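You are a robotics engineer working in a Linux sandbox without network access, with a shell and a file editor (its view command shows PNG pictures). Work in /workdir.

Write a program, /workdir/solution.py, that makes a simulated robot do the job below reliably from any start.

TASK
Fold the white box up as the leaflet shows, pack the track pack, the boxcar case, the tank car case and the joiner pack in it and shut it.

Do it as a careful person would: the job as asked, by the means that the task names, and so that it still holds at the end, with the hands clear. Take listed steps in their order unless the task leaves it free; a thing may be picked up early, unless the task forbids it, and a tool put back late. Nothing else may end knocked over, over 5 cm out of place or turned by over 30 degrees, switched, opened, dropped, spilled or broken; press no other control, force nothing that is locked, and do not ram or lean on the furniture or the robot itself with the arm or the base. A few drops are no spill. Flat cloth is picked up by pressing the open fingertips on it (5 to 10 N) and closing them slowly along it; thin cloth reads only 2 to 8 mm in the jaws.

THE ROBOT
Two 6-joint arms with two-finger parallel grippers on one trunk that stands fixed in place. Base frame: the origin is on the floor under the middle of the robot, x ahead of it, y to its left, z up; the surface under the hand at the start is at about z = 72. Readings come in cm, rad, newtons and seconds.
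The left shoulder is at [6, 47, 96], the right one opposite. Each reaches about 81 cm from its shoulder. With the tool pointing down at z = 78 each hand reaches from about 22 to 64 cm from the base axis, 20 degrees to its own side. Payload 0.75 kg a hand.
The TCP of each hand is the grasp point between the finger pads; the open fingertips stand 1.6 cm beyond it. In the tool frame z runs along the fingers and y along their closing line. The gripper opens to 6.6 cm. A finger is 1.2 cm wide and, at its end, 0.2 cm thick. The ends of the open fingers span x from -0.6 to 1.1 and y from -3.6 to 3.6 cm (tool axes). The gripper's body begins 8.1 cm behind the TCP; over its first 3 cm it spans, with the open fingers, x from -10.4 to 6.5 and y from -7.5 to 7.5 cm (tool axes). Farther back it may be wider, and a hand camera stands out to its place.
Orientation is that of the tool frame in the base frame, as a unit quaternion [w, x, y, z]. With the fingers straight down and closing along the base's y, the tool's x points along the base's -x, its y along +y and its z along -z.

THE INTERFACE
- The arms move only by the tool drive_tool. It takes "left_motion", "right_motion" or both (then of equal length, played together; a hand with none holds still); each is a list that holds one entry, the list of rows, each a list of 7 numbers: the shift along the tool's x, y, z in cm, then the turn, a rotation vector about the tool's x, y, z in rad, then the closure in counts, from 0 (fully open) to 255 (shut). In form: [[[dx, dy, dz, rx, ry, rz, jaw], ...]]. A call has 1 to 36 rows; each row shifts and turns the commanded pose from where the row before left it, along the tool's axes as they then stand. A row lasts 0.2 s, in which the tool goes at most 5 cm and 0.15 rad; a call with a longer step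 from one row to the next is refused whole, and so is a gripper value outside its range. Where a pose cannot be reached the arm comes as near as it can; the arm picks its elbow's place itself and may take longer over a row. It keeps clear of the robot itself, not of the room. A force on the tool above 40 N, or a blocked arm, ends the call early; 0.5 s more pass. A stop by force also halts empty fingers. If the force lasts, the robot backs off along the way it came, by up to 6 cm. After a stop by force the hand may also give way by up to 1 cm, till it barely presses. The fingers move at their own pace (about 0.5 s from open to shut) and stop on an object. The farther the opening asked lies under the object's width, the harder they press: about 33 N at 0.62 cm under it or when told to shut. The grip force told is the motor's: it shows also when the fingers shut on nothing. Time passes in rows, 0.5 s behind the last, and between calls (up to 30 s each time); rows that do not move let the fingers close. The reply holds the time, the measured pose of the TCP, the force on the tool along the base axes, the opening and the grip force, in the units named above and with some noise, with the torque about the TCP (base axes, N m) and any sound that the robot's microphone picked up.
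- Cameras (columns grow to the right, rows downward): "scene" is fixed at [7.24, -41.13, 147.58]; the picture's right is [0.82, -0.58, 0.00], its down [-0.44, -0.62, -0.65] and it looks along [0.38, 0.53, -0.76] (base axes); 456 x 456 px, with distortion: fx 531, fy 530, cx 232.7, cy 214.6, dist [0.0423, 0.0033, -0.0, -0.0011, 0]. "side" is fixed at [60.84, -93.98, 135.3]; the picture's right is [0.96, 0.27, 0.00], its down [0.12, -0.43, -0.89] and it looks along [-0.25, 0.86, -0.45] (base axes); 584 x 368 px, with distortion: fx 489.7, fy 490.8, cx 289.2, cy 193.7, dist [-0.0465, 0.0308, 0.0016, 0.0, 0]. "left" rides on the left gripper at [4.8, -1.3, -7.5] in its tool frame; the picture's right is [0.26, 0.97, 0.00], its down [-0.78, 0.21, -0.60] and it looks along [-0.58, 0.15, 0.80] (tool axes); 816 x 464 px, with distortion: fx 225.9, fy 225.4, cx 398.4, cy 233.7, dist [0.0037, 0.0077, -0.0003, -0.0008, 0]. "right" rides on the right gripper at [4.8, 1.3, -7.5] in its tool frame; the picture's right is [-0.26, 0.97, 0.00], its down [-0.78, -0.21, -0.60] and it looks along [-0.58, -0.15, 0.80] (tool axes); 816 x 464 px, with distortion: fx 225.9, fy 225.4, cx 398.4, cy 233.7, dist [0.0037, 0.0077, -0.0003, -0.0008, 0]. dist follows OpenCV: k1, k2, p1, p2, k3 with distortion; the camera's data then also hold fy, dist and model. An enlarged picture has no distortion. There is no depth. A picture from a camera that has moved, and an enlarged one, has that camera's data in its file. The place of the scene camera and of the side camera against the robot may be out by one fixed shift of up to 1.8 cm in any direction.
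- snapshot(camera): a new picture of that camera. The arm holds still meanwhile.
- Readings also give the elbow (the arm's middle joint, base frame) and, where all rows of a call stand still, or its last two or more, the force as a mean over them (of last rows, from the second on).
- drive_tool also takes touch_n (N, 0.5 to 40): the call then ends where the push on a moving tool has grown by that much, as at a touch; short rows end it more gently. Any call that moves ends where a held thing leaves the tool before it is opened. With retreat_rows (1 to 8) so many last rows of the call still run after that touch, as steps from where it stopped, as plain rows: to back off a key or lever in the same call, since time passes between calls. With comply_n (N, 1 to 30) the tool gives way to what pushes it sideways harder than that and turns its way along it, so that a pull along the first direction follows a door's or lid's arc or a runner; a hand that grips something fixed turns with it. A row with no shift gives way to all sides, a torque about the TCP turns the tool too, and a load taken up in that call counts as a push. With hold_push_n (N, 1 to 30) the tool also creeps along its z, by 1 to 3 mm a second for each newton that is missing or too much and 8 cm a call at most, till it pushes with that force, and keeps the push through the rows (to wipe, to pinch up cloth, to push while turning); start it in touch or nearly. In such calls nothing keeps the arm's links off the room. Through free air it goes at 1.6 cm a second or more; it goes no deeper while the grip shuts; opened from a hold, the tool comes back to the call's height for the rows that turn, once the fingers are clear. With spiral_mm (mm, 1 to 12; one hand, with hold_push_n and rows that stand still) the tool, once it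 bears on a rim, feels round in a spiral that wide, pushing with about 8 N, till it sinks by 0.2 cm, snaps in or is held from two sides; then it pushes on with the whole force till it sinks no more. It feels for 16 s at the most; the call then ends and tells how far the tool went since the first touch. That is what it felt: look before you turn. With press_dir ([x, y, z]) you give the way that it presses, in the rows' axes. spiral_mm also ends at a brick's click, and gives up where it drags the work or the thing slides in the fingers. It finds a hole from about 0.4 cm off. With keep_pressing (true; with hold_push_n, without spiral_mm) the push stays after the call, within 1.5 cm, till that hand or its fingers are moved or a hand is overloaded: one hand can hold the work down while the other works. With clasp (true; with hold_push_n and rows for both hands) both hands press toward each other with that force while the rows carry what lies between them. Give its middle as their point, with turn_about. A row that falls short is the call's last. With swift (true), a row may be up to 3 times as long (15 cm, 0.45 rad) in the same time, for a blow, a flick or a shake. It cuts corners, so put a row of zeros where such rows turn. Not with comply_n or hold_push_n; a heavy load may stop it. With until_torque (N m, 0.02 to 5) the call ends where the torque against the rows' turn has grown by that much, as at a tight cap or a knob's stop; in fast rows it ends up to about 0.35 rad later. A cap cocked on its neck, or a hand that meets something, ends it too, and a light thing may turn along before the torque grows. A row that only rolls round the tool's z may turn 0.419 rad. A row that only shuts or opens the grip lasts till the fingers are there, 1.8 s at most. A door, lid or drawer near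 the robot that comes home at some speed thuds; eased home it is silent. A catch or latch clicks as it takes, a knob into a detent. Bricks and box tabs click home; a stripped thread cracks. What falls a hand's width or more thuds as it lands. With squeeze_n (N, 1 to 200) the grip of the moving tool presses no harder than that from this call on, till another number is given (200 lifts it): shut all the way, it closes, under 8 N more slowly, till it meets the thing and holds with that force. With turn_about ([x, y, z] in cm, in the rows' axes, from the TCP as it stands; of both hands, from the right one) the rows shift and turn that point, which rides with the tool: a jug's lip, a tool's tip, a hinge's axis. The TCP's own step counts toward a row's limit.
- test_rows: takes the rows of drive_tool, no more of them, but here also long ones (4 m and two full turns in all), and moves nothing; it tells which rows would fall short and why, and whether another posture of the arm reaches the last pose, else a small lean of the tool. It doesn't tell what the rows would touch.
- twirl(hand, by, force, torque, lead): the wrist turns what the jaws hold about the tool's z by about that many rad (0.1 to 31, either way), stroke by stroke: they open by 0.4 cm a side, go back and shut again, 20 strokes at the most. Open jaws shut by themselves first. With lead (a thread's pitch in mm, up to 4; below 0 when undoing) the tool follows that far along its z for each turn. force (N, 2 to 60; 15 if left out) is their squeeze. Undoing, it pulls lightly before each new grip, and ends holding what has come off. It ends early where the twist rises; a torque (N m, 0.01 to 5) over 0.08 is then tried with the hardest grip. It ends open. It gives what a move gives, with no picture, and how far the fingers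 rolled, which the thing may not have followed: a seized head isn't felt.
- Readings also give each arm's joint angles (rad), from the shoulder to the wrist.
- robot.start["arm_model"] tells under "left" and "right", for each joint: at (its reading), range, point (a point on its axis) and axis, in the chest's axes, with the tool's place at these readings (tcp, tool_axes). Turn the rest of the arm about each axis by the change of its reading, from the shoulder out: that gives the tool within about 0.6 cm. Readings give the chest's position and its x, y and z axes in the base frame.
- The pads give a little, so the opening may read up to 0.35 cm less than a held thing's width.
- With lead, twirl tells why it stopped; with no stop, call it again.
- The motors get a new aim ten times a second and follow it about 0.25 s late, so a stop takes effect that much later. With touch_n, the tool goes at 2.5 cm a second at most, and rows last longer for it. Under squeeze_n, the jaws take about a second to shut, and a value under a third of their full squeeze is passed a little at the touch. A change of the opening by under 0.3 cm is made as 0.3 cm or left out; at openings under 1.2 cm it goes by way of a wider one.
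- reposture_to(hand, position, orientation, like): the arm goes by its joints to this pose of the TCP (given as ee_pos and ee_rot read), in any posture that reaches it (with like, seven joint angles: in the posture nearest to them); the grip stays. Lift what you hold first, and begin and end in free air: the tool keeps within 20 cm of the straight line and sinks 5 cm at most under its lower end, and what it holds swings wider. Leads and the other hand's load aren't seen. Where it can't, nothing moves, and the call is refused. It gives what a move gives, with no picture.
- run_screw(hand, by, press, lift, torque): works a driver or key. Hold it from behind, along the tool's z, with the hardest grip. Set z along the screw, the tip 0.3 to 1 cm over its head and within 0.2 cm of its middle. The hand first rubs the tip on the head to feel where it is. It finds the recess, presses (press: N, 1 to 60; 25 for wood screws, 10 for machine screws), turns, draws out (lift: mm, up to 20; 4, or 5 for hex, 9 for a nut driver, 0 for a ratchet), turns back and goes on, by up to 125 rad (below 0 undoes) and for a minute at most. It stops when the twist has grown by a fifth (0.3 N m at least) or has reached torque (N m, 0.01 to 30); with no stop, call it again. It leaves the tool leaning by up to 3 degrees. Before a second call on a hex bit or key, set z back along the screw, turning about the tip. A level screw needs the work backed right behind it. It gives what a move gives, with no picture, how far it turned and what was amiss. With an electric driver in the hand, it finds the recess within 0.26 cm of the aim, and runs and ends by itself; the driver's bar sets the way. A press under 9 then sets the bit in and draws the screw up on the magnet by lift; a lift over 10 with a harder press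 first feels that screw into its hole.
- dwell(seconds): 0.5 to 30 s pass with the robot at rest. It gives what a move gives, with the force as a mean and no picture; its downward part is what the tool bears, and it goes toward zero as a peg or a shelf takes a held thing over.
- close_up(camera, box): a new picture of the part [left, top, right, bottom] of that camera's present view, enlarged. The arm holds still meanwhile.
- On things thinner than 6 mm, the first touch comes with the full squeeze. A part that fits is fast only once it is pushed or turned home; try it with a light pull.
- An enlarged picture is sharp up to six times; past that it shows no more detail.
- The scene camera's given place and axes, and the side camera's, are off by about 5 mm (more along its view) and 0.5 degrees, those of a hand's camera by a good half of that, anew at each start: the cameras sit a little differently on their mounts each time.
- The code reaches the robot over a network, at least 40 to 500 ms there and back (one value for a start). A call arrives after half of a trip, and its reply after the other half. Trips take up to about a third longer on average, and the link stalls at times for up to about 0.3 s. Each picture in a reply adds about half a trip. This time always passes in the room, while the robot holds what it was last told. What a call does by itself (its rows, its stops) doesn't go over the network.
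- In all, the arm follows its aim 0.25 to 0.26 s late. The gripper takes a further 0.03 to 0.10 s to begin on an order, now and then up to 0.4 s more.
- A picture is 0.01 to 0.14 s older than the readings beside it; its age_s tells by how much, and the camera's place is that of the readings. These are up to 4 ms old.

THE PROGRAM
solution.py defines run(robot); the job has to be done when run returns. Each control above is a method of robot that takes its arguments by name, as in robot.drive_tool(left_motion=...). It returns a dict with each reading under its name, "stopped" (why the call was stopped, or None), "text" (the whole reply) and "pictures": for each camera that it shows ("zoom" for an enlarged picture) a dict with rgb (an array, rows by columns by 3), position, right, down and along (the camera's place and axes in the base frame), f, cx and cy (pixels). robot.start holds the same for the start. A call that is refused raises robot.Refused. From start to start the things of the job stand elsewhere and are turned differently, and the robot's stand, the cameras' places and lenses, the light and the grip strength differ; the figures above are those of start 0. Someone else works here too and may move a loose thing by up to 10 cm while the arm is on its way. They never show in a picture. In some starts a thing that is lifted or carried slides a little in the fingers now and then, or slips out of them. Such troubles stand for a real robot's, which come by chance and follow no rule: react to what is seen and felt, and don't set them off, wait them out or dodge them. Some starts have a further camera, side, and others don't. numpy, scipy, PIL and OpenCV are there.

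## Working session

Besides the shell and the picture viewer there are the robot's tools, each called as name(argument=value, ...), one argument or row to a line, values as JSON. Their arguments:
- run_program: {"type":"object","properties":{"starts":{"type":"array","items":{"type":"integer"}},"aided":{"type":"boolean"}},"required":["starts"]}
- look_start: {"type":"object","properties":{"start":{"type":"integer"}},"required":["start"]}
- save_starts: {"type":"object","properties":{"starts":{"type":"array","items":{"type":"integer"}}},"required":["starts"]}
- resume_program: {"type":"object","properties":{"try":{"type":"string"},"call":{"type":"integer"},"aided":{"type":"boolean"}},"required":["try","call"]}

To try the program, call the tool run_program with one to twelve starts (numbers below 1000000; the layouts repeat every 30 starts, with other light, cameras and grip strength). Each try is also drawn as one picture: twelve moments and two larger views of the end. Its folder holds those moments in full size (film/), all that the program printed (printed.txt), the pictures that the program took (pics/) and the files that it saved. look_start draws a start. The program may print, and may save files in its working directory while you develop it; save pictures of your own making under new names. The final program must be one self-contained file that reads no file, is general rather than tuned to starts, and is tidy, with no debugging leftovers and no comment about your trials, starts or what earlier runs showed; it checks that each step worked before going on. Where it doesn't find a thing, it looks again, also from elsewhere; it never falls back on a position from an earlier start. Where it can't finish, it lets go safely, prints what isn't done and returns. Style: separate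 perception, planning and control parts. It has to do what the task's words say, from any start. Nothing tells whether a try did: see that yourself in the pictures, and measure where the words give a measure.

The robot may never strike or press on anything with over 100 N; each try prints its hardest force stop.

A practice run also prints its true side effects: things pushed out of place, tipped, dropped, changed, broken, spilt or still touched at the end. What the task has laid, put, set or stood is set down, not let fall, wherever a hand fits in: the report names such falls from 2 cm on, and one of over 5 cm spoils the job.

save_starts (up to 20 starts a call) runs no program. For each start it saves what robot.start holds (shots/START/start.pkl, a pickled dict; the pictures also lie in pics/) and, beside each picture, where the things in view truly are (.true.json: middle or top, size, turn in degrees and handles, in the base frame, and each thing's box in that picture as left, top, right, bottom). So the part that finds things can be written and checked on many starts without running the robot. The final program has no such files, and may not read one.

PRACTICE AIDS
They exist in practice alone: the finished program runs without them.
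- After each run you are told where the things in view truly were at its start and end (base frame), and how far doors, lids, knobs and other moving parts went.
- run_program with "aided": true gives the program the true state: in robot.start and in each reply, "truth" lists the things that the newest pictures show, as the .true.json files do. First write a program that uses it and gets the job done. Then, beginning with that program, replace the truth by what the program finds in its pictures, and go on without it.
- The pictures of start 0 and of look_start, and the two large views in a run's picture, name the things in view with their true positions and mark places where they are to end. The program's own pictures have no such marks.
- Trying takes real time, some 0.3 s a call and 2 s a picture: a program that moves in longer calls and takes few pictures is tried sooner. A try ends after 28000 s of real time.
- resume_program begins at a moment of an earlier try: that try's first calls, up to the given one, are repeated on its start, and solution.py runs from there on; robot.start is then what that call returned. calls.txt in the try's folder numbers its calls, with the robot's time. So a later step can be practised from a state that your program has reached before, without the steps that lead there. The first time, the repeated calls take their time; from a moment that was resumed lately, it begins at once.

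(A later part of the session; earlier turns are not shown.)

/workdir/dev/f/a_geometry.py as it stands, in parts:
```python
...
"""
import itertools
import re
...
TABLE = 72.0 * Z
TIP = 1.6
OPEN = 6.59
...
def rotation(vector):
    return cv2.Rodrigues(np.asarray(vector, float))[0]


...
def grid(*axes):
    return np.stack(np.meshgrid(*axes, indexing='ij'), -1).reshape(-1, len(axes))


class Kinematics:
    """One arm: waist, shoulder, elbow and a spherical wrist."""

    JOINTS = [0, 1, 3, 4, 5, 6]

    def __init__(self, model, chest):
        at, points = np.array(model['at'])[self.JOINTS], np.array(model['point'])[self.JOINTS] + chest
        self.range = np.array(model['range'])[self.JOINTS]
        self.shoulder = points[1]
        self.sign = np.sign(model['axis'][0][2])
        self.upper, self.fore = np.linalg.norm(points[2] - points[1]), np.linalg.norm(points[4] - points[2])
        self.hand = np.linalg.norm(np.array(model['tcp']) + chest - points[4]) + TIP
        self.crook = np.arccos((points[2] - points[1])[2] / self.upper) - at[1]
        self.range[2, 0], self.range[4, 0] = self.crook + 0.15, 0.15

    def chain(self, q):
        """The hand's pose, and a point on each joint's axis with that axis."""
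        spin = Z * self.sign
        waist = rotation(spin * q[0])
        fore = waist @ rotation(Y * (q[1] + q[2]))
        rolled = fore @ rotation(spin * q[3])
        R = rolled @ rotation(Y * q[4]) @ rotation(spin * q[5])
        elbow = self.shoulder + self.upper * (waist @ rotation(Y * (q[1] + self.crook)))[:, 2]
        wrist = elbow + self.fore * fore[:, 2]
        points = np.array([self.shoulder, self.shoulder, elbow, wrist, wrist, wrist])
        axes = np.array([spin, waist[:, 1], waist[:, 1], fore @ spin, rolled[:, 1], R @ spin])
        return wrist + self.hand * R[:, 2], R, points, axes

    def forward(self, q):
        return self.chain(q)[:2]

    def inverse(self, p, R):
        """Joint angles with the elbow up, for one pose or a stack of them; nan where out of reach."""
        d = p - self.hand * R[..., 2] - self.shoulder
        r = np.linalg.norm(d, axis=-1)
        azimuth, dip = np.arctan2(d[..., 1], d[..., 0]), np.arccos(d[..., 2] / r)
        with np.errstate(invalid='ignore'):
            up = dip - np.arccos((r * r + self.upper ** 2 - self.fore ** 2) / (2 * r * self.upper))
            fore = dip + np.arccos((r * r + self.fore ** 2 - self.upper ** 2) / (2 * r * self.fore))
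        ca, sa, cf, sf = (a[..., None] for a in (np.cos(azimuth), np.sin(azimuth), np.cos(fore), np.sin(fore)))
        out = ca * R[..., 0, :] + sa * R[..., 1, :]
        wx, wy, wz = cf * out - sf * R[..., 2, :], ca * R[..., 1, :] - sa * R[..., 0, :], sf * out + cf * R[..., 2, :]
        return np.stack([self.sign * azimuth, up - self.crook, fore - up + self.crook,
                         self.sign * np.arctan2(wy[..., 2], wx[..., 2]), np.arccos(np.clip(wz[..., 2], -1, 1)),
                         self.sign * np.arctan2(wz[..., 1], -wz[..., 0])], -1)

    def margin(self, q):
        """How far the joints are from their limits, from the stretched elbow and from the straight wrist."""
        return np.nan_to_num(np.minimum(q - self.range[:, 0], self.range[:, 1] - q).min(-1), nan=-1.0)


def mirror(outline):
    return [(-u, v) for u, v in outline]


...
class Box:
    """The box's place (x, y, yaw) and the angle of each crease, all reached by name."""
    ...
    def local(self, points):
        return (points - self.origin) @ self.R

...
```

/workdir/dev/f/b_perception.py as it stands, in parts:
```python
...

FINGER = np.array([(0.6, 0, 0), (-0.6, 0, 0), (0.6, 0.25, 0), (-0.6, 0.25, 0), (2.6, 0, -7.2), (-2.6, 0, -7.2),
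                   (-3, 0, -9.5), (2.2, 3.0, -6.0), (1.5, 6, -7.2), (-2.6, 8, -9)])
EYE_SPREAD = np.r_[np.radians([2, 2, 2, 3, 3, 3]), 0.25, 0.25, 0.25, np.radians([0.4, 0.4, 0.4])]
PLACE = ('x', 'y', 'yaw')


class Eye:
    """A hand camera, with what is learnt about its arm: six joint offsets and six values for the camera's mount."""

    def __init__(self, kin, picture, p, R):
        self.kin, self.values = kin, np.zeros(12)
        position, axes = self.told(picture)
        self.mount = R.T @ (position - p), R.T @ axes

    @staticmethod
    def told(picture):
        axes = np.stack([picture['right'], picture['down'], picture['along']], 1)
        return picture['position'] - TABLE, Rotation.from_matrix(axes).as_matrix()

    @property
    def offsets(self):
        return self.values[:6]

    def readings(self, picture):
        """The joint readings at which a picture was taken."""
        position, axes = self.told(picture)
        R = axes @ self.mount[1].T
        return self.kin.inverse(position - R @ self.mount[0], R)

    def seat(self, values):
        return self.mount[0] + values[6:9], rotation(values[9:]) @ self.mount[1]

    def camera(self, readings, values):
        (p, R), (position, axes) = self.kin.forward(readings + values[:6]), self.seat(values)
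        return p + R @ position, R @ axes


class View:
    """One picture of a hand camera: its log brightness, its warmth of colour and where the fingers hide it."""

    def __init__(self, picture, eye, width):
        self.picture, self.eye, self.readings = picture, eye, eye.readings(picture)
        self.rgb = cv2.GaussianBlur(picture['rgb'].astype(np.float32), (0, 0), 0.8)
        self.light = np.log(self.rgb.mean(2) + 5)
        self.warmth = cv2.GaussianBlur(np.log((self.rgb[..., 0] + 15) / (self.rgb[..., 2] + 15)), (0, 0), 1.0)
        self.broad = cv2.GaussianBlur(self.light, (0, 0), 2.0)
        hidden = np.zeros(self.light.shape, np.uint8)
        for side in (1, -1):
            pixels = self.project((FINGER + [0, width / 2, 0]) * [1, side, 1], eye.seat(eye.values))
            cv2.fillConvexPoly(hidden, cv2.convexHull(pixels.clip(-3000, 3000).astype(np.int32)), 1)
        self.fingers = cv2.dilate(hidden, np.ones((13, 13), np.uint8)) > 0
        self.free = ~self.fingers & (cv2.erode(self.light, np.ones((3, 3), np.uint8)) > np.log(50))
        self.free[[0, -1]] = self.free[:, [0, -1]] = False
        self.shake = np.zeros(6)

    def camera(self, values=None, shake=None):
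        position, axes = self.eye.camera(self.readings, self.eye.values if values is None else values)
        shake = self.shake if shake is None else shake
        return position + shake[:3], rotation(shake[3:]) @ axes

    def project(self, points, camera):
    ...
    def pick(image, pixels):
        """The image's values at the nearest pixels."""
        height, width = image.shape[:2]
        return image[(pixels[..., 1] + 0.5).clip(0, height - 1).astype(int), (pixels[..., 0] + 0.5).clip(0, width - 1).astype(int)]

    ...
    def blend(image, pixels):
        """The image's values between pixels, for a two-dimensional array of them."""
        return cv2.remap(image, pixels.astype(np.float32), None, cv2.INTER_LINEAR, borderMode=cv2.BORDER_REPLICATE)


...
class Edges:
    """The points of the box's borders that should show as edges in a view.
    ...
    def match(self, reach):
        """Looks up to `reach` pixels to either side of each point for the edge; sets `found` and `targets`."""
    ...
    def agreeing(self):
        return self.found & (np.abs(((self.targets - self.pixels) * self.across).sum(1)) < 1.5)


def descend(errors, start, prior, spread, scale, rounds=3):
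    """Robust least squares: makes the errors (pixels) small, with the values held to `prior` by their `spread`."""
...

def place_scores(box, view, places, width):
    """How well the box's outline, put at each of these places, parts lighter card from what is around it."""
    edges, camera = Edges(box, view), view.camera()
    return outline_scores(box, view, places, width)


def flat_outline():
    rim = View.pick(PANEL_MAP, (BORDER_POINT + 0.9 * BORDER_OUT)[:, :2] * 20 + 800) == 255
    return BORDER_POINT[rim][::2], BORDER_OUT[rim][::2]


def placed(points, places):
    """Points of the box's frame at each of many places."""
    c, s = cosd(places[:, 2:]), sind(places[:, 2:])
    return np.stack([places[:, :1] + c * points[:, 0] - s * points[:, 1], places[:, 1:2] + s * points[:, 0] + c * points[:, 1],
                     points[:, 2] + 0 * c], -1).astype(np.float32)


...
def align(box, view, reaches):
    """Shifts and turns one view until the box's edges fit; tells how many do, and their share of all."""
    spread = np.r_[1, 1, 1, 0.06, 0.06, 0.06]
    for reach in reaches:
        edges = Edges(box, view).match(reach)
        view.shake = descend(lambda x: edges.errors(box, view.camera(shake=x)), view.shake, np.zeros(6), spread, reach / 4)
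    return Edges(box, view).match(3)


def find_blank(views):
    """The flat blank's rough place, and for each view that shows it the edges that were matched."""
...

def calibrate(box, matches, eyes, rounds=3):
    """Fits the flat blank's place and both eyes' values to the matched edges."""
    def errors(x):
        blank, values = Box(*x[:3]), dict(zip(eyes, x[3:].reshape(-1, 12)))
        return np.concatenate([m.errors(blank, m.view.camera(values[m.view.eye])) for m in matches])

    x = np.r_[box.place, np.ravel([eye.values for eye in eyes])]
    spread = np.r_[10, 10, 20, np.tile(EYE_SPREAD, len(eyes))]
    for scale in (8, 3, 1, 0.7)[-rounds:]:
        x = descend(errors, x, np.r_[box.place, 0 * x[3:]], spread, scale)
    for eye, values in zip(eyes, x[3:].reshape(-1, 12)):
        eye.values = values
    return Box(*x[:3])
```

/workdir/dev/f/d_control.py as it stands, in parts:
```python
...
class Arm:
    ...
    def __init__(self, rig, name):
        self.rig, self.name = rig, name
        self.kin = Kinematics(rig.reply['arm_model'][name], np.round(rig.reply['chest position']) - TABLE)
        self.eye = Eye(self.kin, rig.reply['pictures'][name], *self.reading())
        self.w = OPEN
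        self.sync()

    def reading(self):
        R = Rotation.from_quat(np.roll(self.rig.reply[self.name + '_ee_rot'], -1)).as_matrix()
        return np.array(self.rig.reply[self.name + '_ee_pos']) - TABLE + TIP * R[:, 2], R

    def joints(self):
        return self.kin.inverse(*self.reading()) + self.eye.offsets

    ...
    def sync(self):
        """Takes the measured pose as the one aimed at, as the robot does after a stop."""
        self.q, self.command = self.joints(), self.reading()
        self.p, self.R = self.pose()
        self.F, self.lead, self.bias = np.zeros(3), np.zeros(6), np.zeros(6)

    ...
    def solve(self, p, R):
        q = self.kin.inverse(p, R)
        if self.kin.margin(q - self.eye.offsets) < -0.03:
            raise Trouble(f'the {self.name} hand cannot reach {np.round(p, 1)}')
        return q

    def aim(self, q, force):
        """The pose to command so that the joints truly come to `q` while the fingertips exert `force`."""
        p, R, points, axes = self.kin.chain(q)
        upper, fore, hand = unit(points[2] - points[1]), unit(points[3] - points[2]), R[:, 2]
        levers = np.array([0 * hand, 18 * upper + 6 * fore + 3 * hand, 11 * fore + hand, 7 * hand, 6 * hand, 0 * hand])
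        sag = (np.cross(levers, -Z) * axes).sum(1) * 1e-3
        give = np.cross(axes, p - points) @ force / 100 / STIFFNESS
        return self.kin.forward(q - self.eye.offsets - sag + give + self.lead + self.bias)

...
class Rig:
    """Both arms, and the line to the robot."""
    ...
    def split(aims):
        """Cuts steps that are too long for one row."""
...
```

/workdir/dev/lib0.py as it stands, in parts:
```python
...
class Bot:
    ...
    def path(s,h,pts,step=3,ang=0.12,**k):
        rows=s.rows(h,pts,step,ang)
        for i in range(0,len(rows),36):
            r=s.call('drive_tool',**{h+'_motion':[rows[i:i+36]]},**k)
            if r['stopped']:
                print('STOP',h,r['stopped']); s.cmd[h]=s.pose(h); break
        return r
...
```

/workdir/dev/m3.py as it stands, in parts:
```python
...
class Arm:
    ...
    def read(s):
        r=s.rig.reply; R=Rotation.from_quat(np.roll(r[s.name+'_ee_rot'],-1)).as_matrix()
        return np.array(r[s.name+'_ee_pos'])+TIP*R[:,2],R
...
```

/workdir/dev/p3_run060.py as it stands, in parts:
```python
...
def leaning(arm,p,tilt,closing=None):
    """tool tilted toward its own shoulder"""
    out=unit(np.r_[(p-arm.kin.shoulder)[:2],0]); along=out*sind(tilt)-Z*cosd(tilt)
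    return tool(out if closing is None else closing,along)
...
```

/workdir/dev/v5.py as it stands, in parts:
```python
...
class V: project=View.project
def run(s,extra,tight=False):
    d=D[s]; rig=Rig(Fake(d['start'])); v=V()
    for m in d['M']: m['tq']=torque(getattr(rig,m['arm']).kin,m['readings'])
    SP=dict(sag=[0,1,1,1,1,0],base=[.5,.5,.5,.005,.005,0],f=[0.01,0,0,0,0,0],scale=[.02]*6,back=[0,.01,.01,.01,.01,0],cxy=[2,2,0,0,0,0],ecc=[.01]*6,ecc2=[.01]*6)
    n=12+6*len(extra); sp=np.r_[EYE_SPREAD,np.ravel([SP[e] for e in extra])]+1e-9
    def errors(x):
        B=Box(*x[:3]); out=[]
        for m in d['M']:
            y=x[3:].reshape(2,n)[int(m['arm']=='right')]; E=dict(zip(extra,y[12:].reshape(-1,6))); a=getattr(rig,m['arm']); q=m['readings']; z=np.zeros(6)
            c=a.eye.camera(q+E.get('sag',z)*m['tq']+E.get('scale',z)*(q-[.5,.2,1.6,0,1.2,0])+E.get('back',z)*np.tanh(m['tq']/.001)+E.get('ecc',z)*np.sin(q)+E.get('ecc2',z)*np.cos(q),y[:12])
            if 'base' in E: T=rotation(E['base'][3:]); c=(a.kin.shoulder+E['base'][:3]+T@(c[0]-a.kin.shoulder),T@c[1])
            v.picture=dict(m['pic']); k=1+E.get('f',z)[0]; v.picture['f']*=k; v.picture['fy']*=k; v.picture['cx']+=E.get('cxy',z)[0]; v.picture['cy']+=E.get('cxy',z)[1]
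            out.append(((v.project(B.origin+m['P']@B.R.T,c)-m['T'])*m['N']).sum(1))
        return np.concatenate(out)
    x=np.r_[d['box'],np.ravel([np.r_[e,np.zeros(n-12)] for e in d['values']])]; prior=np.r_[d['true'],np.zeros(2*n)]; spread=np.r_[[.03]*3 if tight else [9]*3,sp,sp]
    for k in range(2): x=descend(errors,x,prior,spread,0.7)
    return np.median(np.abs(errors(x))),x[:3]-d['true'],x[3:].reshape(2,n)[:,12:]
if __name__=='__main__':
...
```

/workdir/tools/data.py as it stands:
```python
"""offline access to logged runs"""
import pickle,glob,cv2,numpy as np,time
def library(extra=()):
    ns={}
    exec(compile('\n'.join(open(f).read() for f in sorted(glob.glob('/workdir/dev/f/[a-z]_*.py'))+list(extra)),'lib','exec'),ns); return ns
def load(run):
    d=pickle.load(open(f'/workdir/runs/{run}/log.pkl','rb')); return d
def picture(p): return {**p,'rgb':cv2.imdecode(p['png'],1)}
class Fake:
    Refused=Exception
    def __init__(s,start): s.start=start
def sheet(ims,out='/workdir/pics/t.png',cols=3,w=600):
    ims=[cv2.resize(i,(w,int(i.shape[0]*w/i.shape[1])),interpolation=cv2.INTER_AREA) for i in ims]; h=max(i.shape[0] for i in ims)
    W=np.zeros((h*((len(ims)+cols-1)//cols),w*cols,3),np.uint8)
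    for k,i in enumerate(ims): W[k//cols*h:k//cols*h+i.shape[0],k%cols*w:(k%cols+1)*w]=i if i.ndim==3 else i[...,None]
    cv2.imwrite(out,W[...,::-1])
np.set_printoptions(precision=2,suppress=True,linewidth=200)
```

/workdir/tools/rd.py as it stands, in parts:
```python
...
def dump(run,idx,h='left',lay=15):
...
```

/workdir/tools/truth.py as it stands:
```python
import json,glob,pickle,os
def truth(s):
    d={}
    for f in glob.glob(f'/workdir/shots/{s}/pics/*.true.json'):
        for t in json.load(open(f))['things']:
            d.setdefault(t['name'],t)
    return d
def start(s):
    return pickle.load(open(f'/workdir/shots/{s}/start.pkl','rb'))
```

```bash
cd /workdir; python3 - <<'E'
import re
s=open('dev/v5.py').read()
s=s.replace("return np.median(np.abs(errors(x))),x[:3]-d['true'],x[3:].reshape(2,n)[:,12:]","return np.median(np.abs(errors(x))),x[:3]-d['true'],x[3:].reshape(2,n)[:,12:],x[3:].reshape(2,n)")
open('dev/v5.py','w').write(s)
E
cat > dev/v6.py <<'E'
import sys; sys.path.insert(0,'/workdir/dev')
from v5 import *
ims=[]
for s in D:
    r=run(s,['base']); r2=run(s,['base','sag']); print(s,'%.2f %.2f'%(r[0],r2[0]),[ (y[12:15],np.degrees(y[15:17])) for y in r[3]],r2[2][:,7:11].ravel())
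    d=load(f'061_start{s}'); rig=Rig(Fake(d['start']))
    for arm,y in zip(rig.arms,r[3]):
        ps=[picture(l['pics'][arm.name]) for l in d['log'] if arm.name in l['pics']]; m=np.percentile([p['rgb'] for p in ps[:7]],75,axis=0).astype(np.uint8)
        v=V(); v.picture=ps[0]; row=[]
        for sg in(1,-1):
            P=np.array([(0.6,0,0),(-0.6,0,0),(0.6,0.2,0),(-0.6,0.2,0)]); p=v.project((P+[0,OPEN/2,0])*[1,sg,1],arm.eye.seat(y[:12])); c=np.round(p.mean(0)).astype(int)
            t=cv2.resize(np.clip(m[c[1]-20:c[1]+20,c[0]-20:c[0]+20]*1.5,0,255).astype(np.uint8),None,fx=5,fy=5,interpolation=cv2.INTER_CUBIC)
            for q in (p-c+20.5)*5: cv2.circle(t,tuple(q.astype(int)),2,(255,0,0),-1)
            ims.append(t)
sheet(ims,cols=8,w=200)
E
python3 dev/v6.py
```

```text
0 0.22 0.20 [(array([-0.06,  0.09,  0.18]), array([0.3 , 0.22])), (array([ 0.05, -0.08, -0.06]), array([ 0.24, -0.18]))] [-0.24 -0.22 -0.44  0.38  0.14 -0.17  0.29 -0.18]
11 0.16 0.16 [(array([0.01, 0.03, 0.12]), array([0.17, 0.11])), (array([-0.01, -0.03, -0.07]), array([0.14, 0.47]))] [-0.04 -0.35  0.07 -0.03 -0.16  0.12 -0.09 -0.29]
20 0.18 0.16 [(array([-0.02,  0.12,  0.18]), array([ 0.19, -0.33])), (array([ 0.02, -0.12, -0.09]), array([ 0.07, -0.23]))] [-0.26  0.06  0.11 -0.31 -0.04  0.07 -0.11  0.03]
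14 0.19 0.18 [(array([-0.01,  0.12,  0.12]), array([ 0.13, -0.18])), (array([ 0.01, -0.12,  0.18]), array([-0.06, -0.04]))] [-0.14 -0.51  0.44  0.19  0.07 -0.09 -0.05  0.02]
24 0.21 0.19 [(array([-0.02,  0.31,  0.38]), array([0.25, 0.26])), (array([ 0.02, -0.3 , -0.  ]), array([0.34, 0.36]))] [-0.12 -0.6  -0.18  0.55 -0.01 -0.36  0.25 -0.14]
8 0.22 0.22 [(array([-0.06, -0.07,  0.34]), array([ 0.3 , -0.33])), (array([0.05, 0.07, 0.06]), array([-0.03, -0.22]))] [-0.09 -0.44 -0.53 -0.3   0.11 -0.14  0.22  0.12]
29 0.17 0.17 [(array([ 0.09, -0.11,  0.3 ]), array([ 0.19, -0.21])), (array([-0.09,  0.11, -0.06]), array([-0.09, -0.26]))] [-0.23 -0.    0.34 -0.28  0.02  0.05 -0.23  0.02]
6 0.17 0.16 [(array([-0.04,  0.05,  0.12]), array([0.23, 0.14])), (array([ 0.04, -0.05, -0.01]), array([0.16, 0.03]))] [-0.16  0.17 -0.57 -0.38  0.12  0.15 -0.1  -0.1 ]
```

View /workdir/pics/t.png

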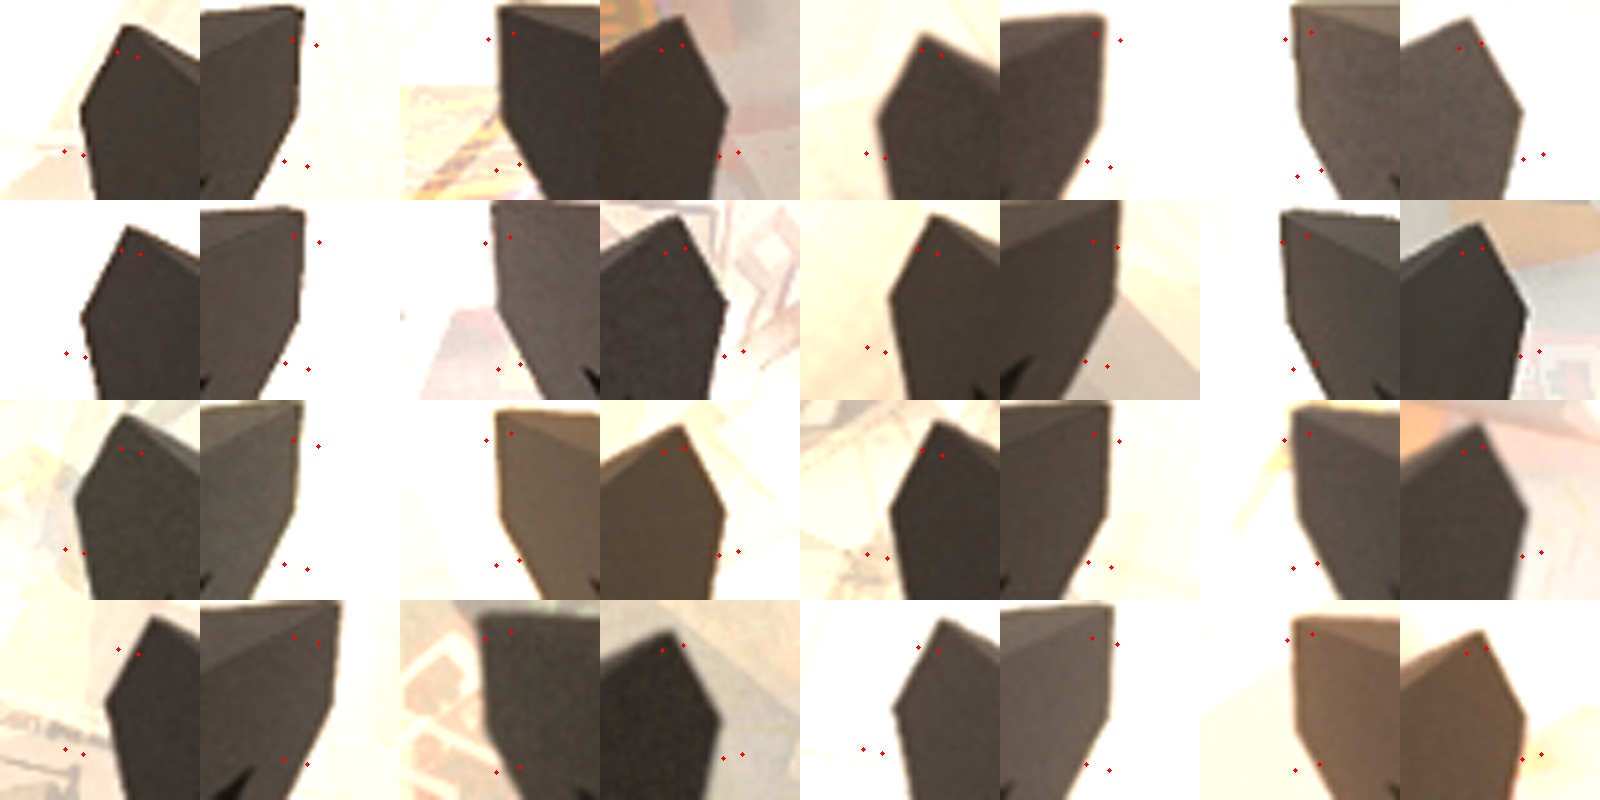

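```bash
cd /workdir; python3 - <<'E'
s=open('dev/f/a_geometry.py').read()
old=s[s.index('class Kinematics'):s.index('def mirror')]
new='''class Kinematics:
    """One arm: waist, shoulder, elbow and a spherical wrist. Joint angles are always those that the arm reads."""

    JOINTS = [0, 1, 3, 4, 5, 6]

    def __init__(self, model, chest):
        at, points = np.array(model['at'])[self.JOINTS], np.array(model['point'])[self.JOINTS] + chest
        self.range = np.array(model['range'])[self.JOINTS]
        self.shoulder, self.lean, self.offsets = points[1], np.eye(3), np.zeros(6)
        self.sign = np.sign(model['axis'][0][2])
        self.upper, self.fore = np.linalg.norm(points[2] - points[1]), np.linalg.norm(points[4] - points[2])
        self.hand = np.linalg.norm(np.array(model['tcp']) + chest - points[4]) + TIP
        self.crook = np.arccos((points[2] - points[1])[2] / self.upper) - at[1]
        self.range[2, 0], self.range[4, 0] = self.crook + 0.15, 0.15

    def skewed(self, offsets, shift, lean):
        """The same arm with its joints' zeros off, and its base shifted and leaning."""
        arm = copy.copy(self)
        arm.offsets, arm.shoulder, arm.lean = offsets, self.shoulder + shift, rotation([*lean, 0])
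        return arm

    def chain(self, q):
        """The hand's pose, and a point on each joint's axis with that axis."""
        q, spin = q + self.offsets, Z * self.sign
        waist = self.lean @ rotation(spin * q[0])
        fore = waist @ rotation(Y * (q[1] + q[2]))
        rolled = fore @ rotation(spin * q[3])
        R = rolled @ rotation(Y * q[4]) @ rotation(spin * q[5])
        elbow = self.shoulder + self.upper * (waist @ rotation(Y * (q[1] + self.crook)))[:, 2]
        wrist = elbow + self.fore * fore[:, 2]
        points = np.array([self.shoulder, self.shoulder, elbow, wrist, wrist, wrist])
        axes = np.array([spin, waist[:, 1], waist[:, 1], fore @ spin, rolled[:, 1], R @ spin])
        return wrist + self.hand * R[:, 2], R, points, axes

    def forward(self, q):
        return self.chain(q)[:2]

    def inverse(self, p, R):
        """Joint angles with the elbow up, for one pose or a stack of them; nan where out of reach."""
        d, R = (p - self.hand * R[..., 2] - self.shoulder) @ self.lean, self.lean.T @ R
        r = np.linalg.norm(d, axis=-1)
        azimuth, dip = np.arctan2(d[..., 1], d[..., 0]), np.arccos(d[..., 2] / r)
        with np.errstate(invalid='ignore'):
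            up = dip - np.arccos((r * r + self.upper ** 2 - self.fore ** 2) / (2 * r * self.upper))
            fore = dip + np.arccos((r * r + self.fore ** 2 - self.upper ** 2) / (2 * r * self.fore))
        ca, sa, cf, sf = (a[..., None] for a in (np.cos(azimuth), np.sin(azimuth), np.cos(fore), np.sin(fore)))
        out = ca * R[..., 0, :] + sa * R[..., 1, :]
        wx, wy, wz = cf * out - sf * R[..., 2, :], ca * R[..., 1, :] - sa * R[..., 0, :], sf * out + cf * R[..., 2, :]
        return np.stack([self.sign * azimuth, up - self.crook, fore - up + self.crook,
                         self.sign * np.arctan2(wy[..., 2], wx[..., 2]), np.arccos(np.clip(wz[..., 2], -1, 1)),
                         self.sign * np.arctan2(wz[..., 1], -wz[..., 0])], -1) - self.offsets

    def margin(self, q):
        """How far the joints are from their limits, from the stretched elbow and from the straight wrist."""
        return np.nan_to_num(np.minimum(q - self.range[:, 0], self.range[:, 1] - q).min(-1), nan=-1.0)


'''
s=s.replace(old,new).replace('import itertools','import copy\nimport itertools')
open('dev/f/a_geometry.py','w').write(s)
s=open('dev/f/b_perception.py').read()
old=s[s.index('EYE_SPREAD'):s.index('class View')]
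new='''PLACE = ('x', 'y', 'yaw')


class Eye:
    """A hand camera, and what it has taught about its arm.

    The values: six joint offsets, the shift (3) and lean (2) of the arm's base, the shift (3) and turn (3) of the camera.
    """

    SPREAD = np.r_[np.radians([2, 2, 2, 3, 3, 3]), [0.2] * 3, np.radians([0.3] * 2), [0.3] * 3, np.radians([0.4] * 3)]

    def __init__(self, nominal, picture, p, R):
        position, axes = self.told(picture)
        self.nominal, self.mount = nominal, (R.T @ (position - p), R.T @ axes)
        self.learn(0 * self.SPREAD)

    def learn(self, values):
        self.values, self.kin = values, self.nominal.skewed(values[:6], values[6:9], values[9:11])
        self.seat = self.mount[0] + values[11:14], rotation(values[14:]) @ self.mount[1]

    @staticmethod
    def told(picture):
        axes = np.stack([picture['right'], picture['down'], picture['along']], 1)
        return picture['position'] - TABLE, Rotation.from_matrix(axes).as_matrix()

    def joints(self, picture):
        """The joint angles at which a picture was taken."""
        position, axes = self.told(picture)
        R = axes @ self.mount[1].T
        return self.nominal.inverse(position - R @ self.mount[0], R)

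    def camera(self, q):
        p, R = self.kin.forward(q)
        return p + R @ self.seat[0], R @ self.seat[1]


'''
s=s.replace(old,new).replace("self.picture, self.eye, self.readings = picture, eye, eye.readings(picture)","self.picture, self.eye, self.q = picture, eye, eye.joints(picture)").replace("eye.seat(eye.values)","eye.seat")
s=s.replace('''    def camera(self, values=None, shake=None):
        position, axes = self.eye.camera(self.readings, self.eye.values if values is None else values)
        shake = self.shake if shake is None else shake
''','''    def camera(self, shake=None):
        (position, axes), shake = self.eye.camera(self.q), self.shake if shake is None else shake
''').replace("view.camera(shake=x)","view.camera(x)")
old=s[s.index('def calibrate'):]
new='''def calibrate(box, matches, eyes, scales):
    """Fits the flat blank's place and both eyes' values to the matched edges."""
    def adopt(x):
        for eye, values in zip(eyes, np.split(x[3:], len(eyes))):
            eye.learn(values)
        return Box(*x[:3])

    def errors(x):
        blank = adopt(x)
        return np.concatenate([edges.errors(blank, edges.view.camera()) for edges in matches])

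    x = np.r_[box.place, np.ravel([eye.values for eye in eyes])]
    for scale in scales:
        x = descend(errors, x, np.r_[box.place, 0 * x[3:]], np.r_[10, 10, 20, np.tile(Eye.SPREAD, len(eyes))], scale)
    return adopt(x)


'''
s=s.replace(old,new)
s=s.replace(s[s.index('def place_scores'):s.index('def flat_outline')],'')
s=s.replace('''FINGER = np.array([(0.6, 0, 0), (-0.6, 0, 0), (0.6, 0.25, 0), (-0.6, 0.25, 0), (2.6, 0, -7.2), (-2.6, 0, -7.2),
                   (-3, 0, -9.5), (2.2, 3.0, -6.0), (1.5, 6, -7.2), (-2.6, 8, -9)])''','''FINGER = np.array([(0.9, 0, 0), (-0.2, 0, 0), (0.9, 0.25, 0), (-0.2, 0.25, 0), (2.6, 0.2, -7.2), (-2.4, 0.2, -7.2),
                   (-3, 0.2, -9.5), (2.8, 3.0, -6.0), (1.8, 6, -7.2), (-2.6, 8, -9)])''')
open('dev/f/b_perception.py','w').write(s)
s=open('dev/f/d_control.py').read()
s=s.replace('''        self.kin = Kinematics(rig.reply['arm_model'][name], np.round(rig.reply['chest position']) - TABLE)
        self.eye = Eye(self.kin, rig.reply['pictures'][name], *self.reading())
        self.w = OPEN
        self.sync()
''','''        self.nominal = Kinematics(rig.reply['arm_model'][name], np.round(rig.reply['chest position']) - TABLE)
        self.eye = Eye(self.nominal, rig.reply['pictures'][name], *self.reading())
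        self.w = OPEN
        self.sync()

    @property
    def kin(self):
        return self.eye.kin
''').replace("self.kin.inverse(*self.reading()) + self.eye.offsets","self.nominal.inverse(*self.reading())").replace("self.kin.margin(q - self.eye.offsets)","self.kin.margin(q)").replace("self.kin.forward(q - self.eye.offsets - sag","self.nominal.forward(q - sag")
open('dev/f/d_control.py','w').write(s)
E
cat > dev/v7.py <<'E'
import sys,os; sys.path.insert(0,'/workdir/tools')
from data import *
L=library(); globals().update(L)
def survey61(s):
    d=load(f'061_start{s}'); rig=Rig(Fake(d['start'])); eyes=[a.eye for a in rig.arms]; f=f'/workdir/dev/cal_{s}.pkl'
    if os.path.exists(f):
        place,vals=pickle.load(open(f,'rb')); [e.learn(v) for e,v in zip(eyes,vals)]
    views=[View(picture(p),getattr(rig,c).eye,OPEN) for l in d['log'] for c,p in l['pics'].items()]
    if not os.path.exists(f):
        good=lambda m: m.agreeing().sum()>25 and m.agreeing().mean()>0.55
        box,M=find_blank(views[:6]); M=list(filter(good,M)); box=calibrate(box,M,eyes,(8,3,1,1))
        for v in views[6:]:
            m=align(box,v,(14,10,6,4,3)); v.shake=np.zeros(6)
            if good(m): M.append(m)
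        box=calibrate(box,M,eyes,(3,1))
        for r in(3,2): box=calibrate(box,[Edges(box,v).match(r) for v in views],eyes,(0.7,))
        place=box.place; pickle.dump((place,[e.values for e in eyes]),open(f,'wb'))
    return d,rig,views,Box(*place)
def mosaic(views,z=0):
    G=grid(np.arange(85,5,-0.25),np.arange(95,-55,-0.25),[z]).reshape(320,600,3); S=[]
    for v in views:
        c=v.camera(); p=v.project(G,c); ok=v.pick(v.free,p)&(np.linalg.norm(G-c[0],axis=2)<2.8*c[0][2]); S.append(np.where(ok[...,None],v.blend(v.rgb,p),np.nan))
    return np.array(S)
if __name__=='__main__':
    import warnings; warnings.simplefilter('ignore'); ims=[]
    for s in(0,11,20,14,24,8,29,6):
        d,rig,views,box=survey61(s); S=mosaic(views); ims.append(np.nan_to_num(np.nanmedian(S,0)).astype(np.uint8))
    sheet(ims,cols=3,w=600)
E
python3 dev/v7.py
```

```text
(no output)
```

View /workdir/pics/t.png

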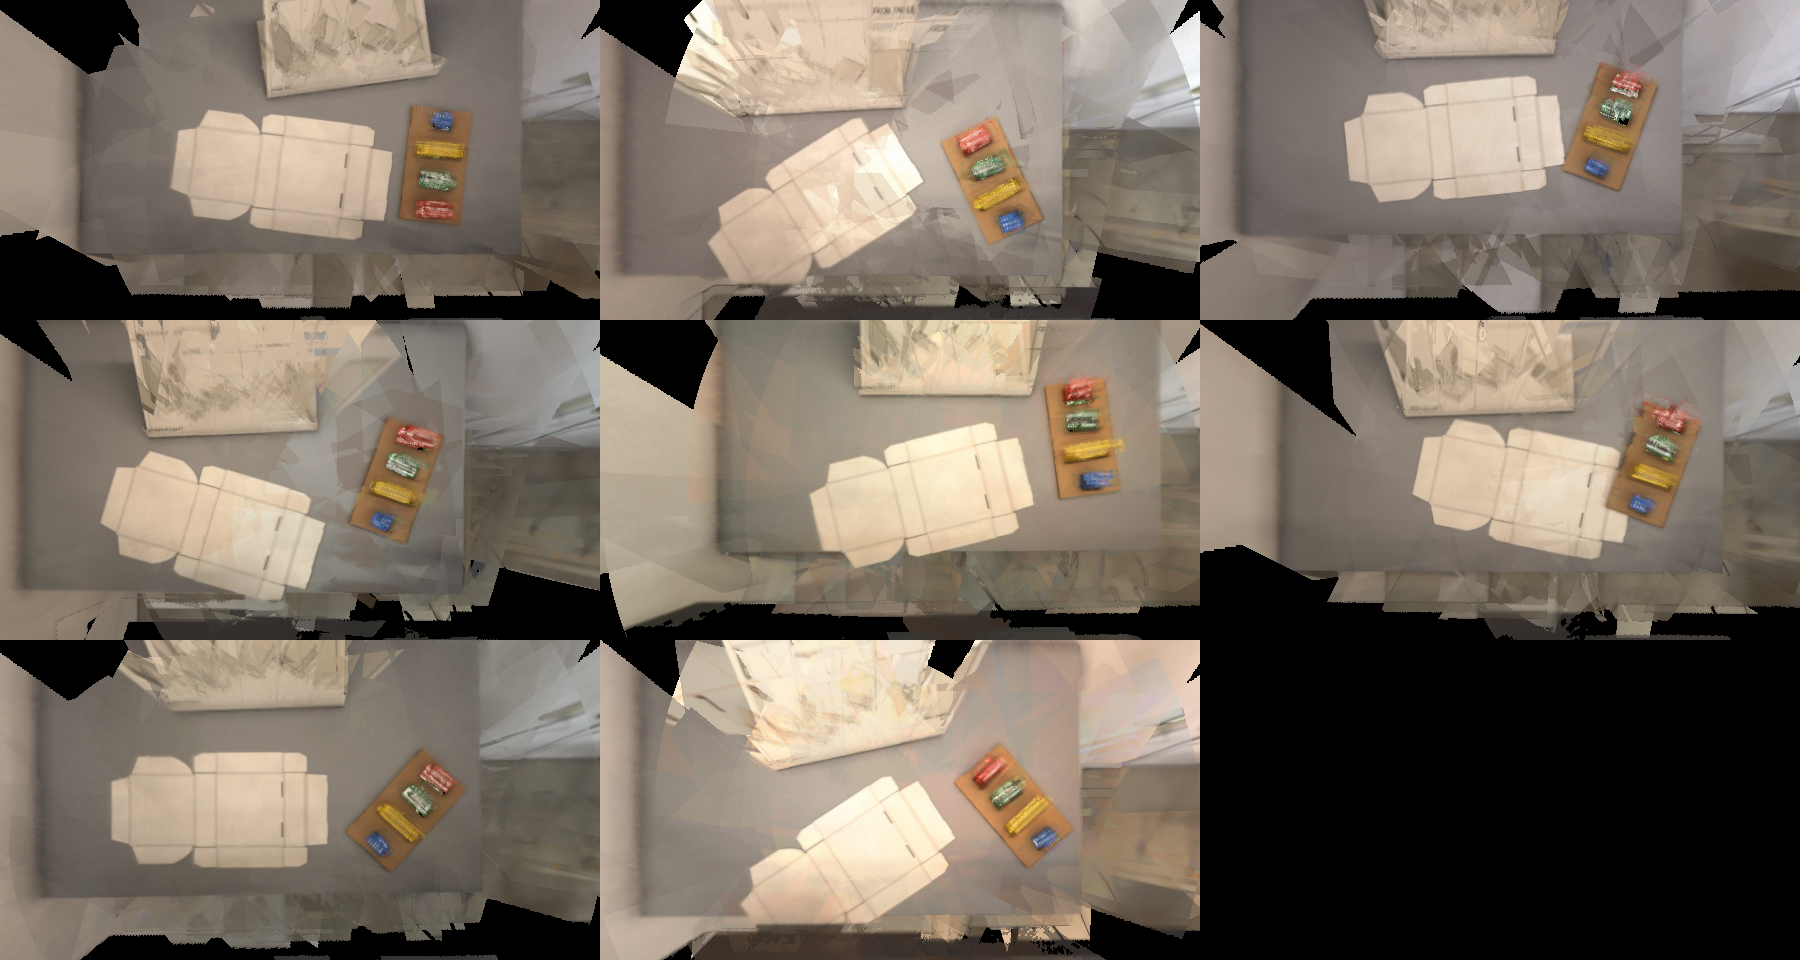

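```bash
cd /workdir; cat > dev/v8.py <<'E'
import sys; sys.path.insert(0,'/workdir/dev')
from v7 import *
from truth import truth
import warnings; warnings.simplefilter('ignore')
ims=[]
for s in(0,11,24,6):
    d,rig,views,box=survey61(s); T=truth(s)
    if s==0: print(list(T)); print({k:v for k,v in T.items() if k in('leaflet','board') or 'leaf' in k or 'board' in k})
    tb=Box(*T['white box']['centre'][:2],T['white box']['yaw'])
    for name in('track pack','boxcar case','tank car case','joiner pack'):
        t=T[name]; c=box.at(*tb.local(np.r_[t['centre'][:2],0])[:2],2.0); k=0
        for v in sorted(views,key=lambda v:np.linalg.norm(v.camera()[0]-c)):
            cam=v.camera(); p=v.project(c,cam); r=int(226*7/np.linalg.norm(cam[0]-c))
            if v.pick(v.free,p) and r<p[0]<816-r and r<p[1]<464-r and k<3:
                k+=1; x,y=p.astype(int); ims.append(v.picture['rgb'][y-r:y+r,x-r:x+r].copy())
        ims+=[np.zeros((9,9,3),np.uint8)]*(3-k)
sheet(ims,cols=12,w=150)
E
python3 dev/v8.py
```

```text
['white box', 'track pack', 'white box inside', 'boxcar case', 'tank car case', 'joiner pack', 'packing board', 'white box left front ear', 'white box left side', 'white box front wall', 'white box wall top', 'white box inner wall', 'white box left back ear', 'white box back wall', 'white box right front ear', 'white box right side']
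{'packing board': {'name': 'packing board', 'centre': [43.8, -13.5, 72.3], 'size': [15.0, 28.0, 0.6], 'yaw': -96.0, 'tilt': 0, 'foot_top_z': [72.0, 72.6], 'box': [237, 257, 388, 332]}}
```

View /workdir/pics/t.png

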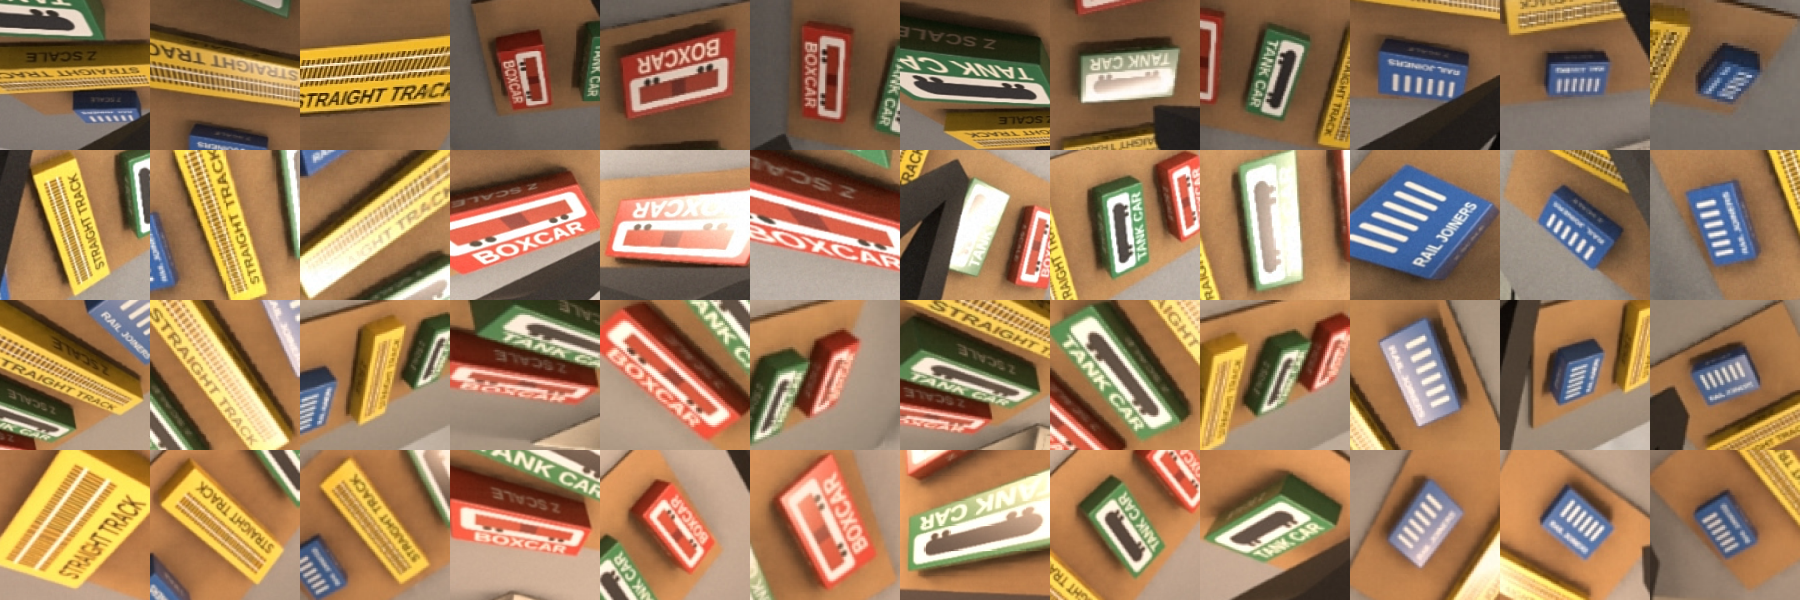

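```bash
cd /workdir; cat > dev/v8.py <<'E'
import sys; sys.path.insert(0,'/workdir/dev')
from v7 import *
from truth import truth
import warnings; warnings.simplefilter('ignore')
for s in(0,11,20,14,24,8,29,6):
    d,rig,views,box=survey61(s); T=truth(s); tb=Box(*T['white box']['centre'][:2],T['white box']['yaw']); pts,out=flat_outline()
    for arm in rig.arms:
        V=[v for v in views if v.eye is arm.eye]
        def col(P):
            o=[]
            for v in V:
                cam=v.camera(); p=v.project(P,cam); ok=v.pick(v.free,p)&(np.linalg.norm(P-cam[0],axis=1)<45); o.append(v.pick(v.rgb,p)[ok])
            return np.concatenate(o)
        white=np.median(col(placed(pts+2*out,box.place[None])[0]),0); card=np.median(col(placed(pts-2*out,box.place[None])[0]),0); line=f'{s:2d}{arm.name[0]} {white.round()} {card/white}'
        for name in('track pack','boxcar case','tank car case','joiner pack','packing board'):
            t=T[name]; c=box.at(*tb.local(np.r_[t['centre'][:2],0])[:2]); a,b=np.array(t['size'][:2])/2-(0.2 if name[0]!='p' else 0.7); k=np.linspace(-1,1,9)
            P=np.array([(a*x,b*y,t['foot_top_z'][1]-72) for x in k for y in k if max(abs(x),abs(y))==1]); C=col(placed(P,np.r_[c[:2],t['yaw']][None])[0])/white
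            if len(C)<10: line+=' |      -        '; continue
            A,B=C[:,0]-(C[:,1]+C[:,2])/2,(C[:,1]-C[:,2])*.866; h=(np.degrees(np.arctan2(B,A))+60)%360-60
            line+=' |%4d%4d%4d %.2f'%(*np.percentile(h,[20,50,80]),np.median(np.hypot(A,B)))
        print(line)
E
python3 dev/v8.py
```

```text
 0l [133. 123. 114.] [1.61 1.55 1.47] |  47  47  47 1.09 |   4   5   8 0.69 |  92 131 135 0.26 |      -         |  28  29  30 0.41
 0r [126. 115. 107.] [1.63 1.57 1.49] |  44  46  47 0.77 |   5   7  11 0.66 |  87 122 134 0.24 | 220 221 227 0.48 |  29  30  31 0.41
11l [150. 135. 125.] [1.52 1.51 1.42] |  46  47  48 0.94 |   3   5  10 0.56 |  95 135 139 0.20 |      -         |  29  30  31 0.38
11r [199. 185. 171.] [1.28 1.37 1.43] |  49  54  58 0.63 |   4   8  24 0.43 |  47  97 159 0.21 | 219 220 223 0.44 |  28  32  33 0.37
20l [130. 120. 115.] [1.59 1.55 1.46] |  47  48  48 1.01 |      -         |      -         | 219 220 221 0.53 |  30  31  31 0.40
20r [158. 144. 140.] [1.48 1.52 1.45] |  48  51  54 0.68 |   3   4  17 0.42 |  82 120 137 0.22 | 217 219 224 0.33 |  32  33  34 0.37Traceback (most recent call last):
  File "/workdir/dev/v8.py", line 16, in <module>
    t=T[name]; c=box.at(*tb.local(np.r_[t['centre'][:2],0])[:2]); a,b=np.array(t['size'][:2])/2-(0.2 if name[0]!='p' else 0.7); k=np.linspace(-1,1,9)
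      ~^^^^^^
KeyError: 'packing board'
```

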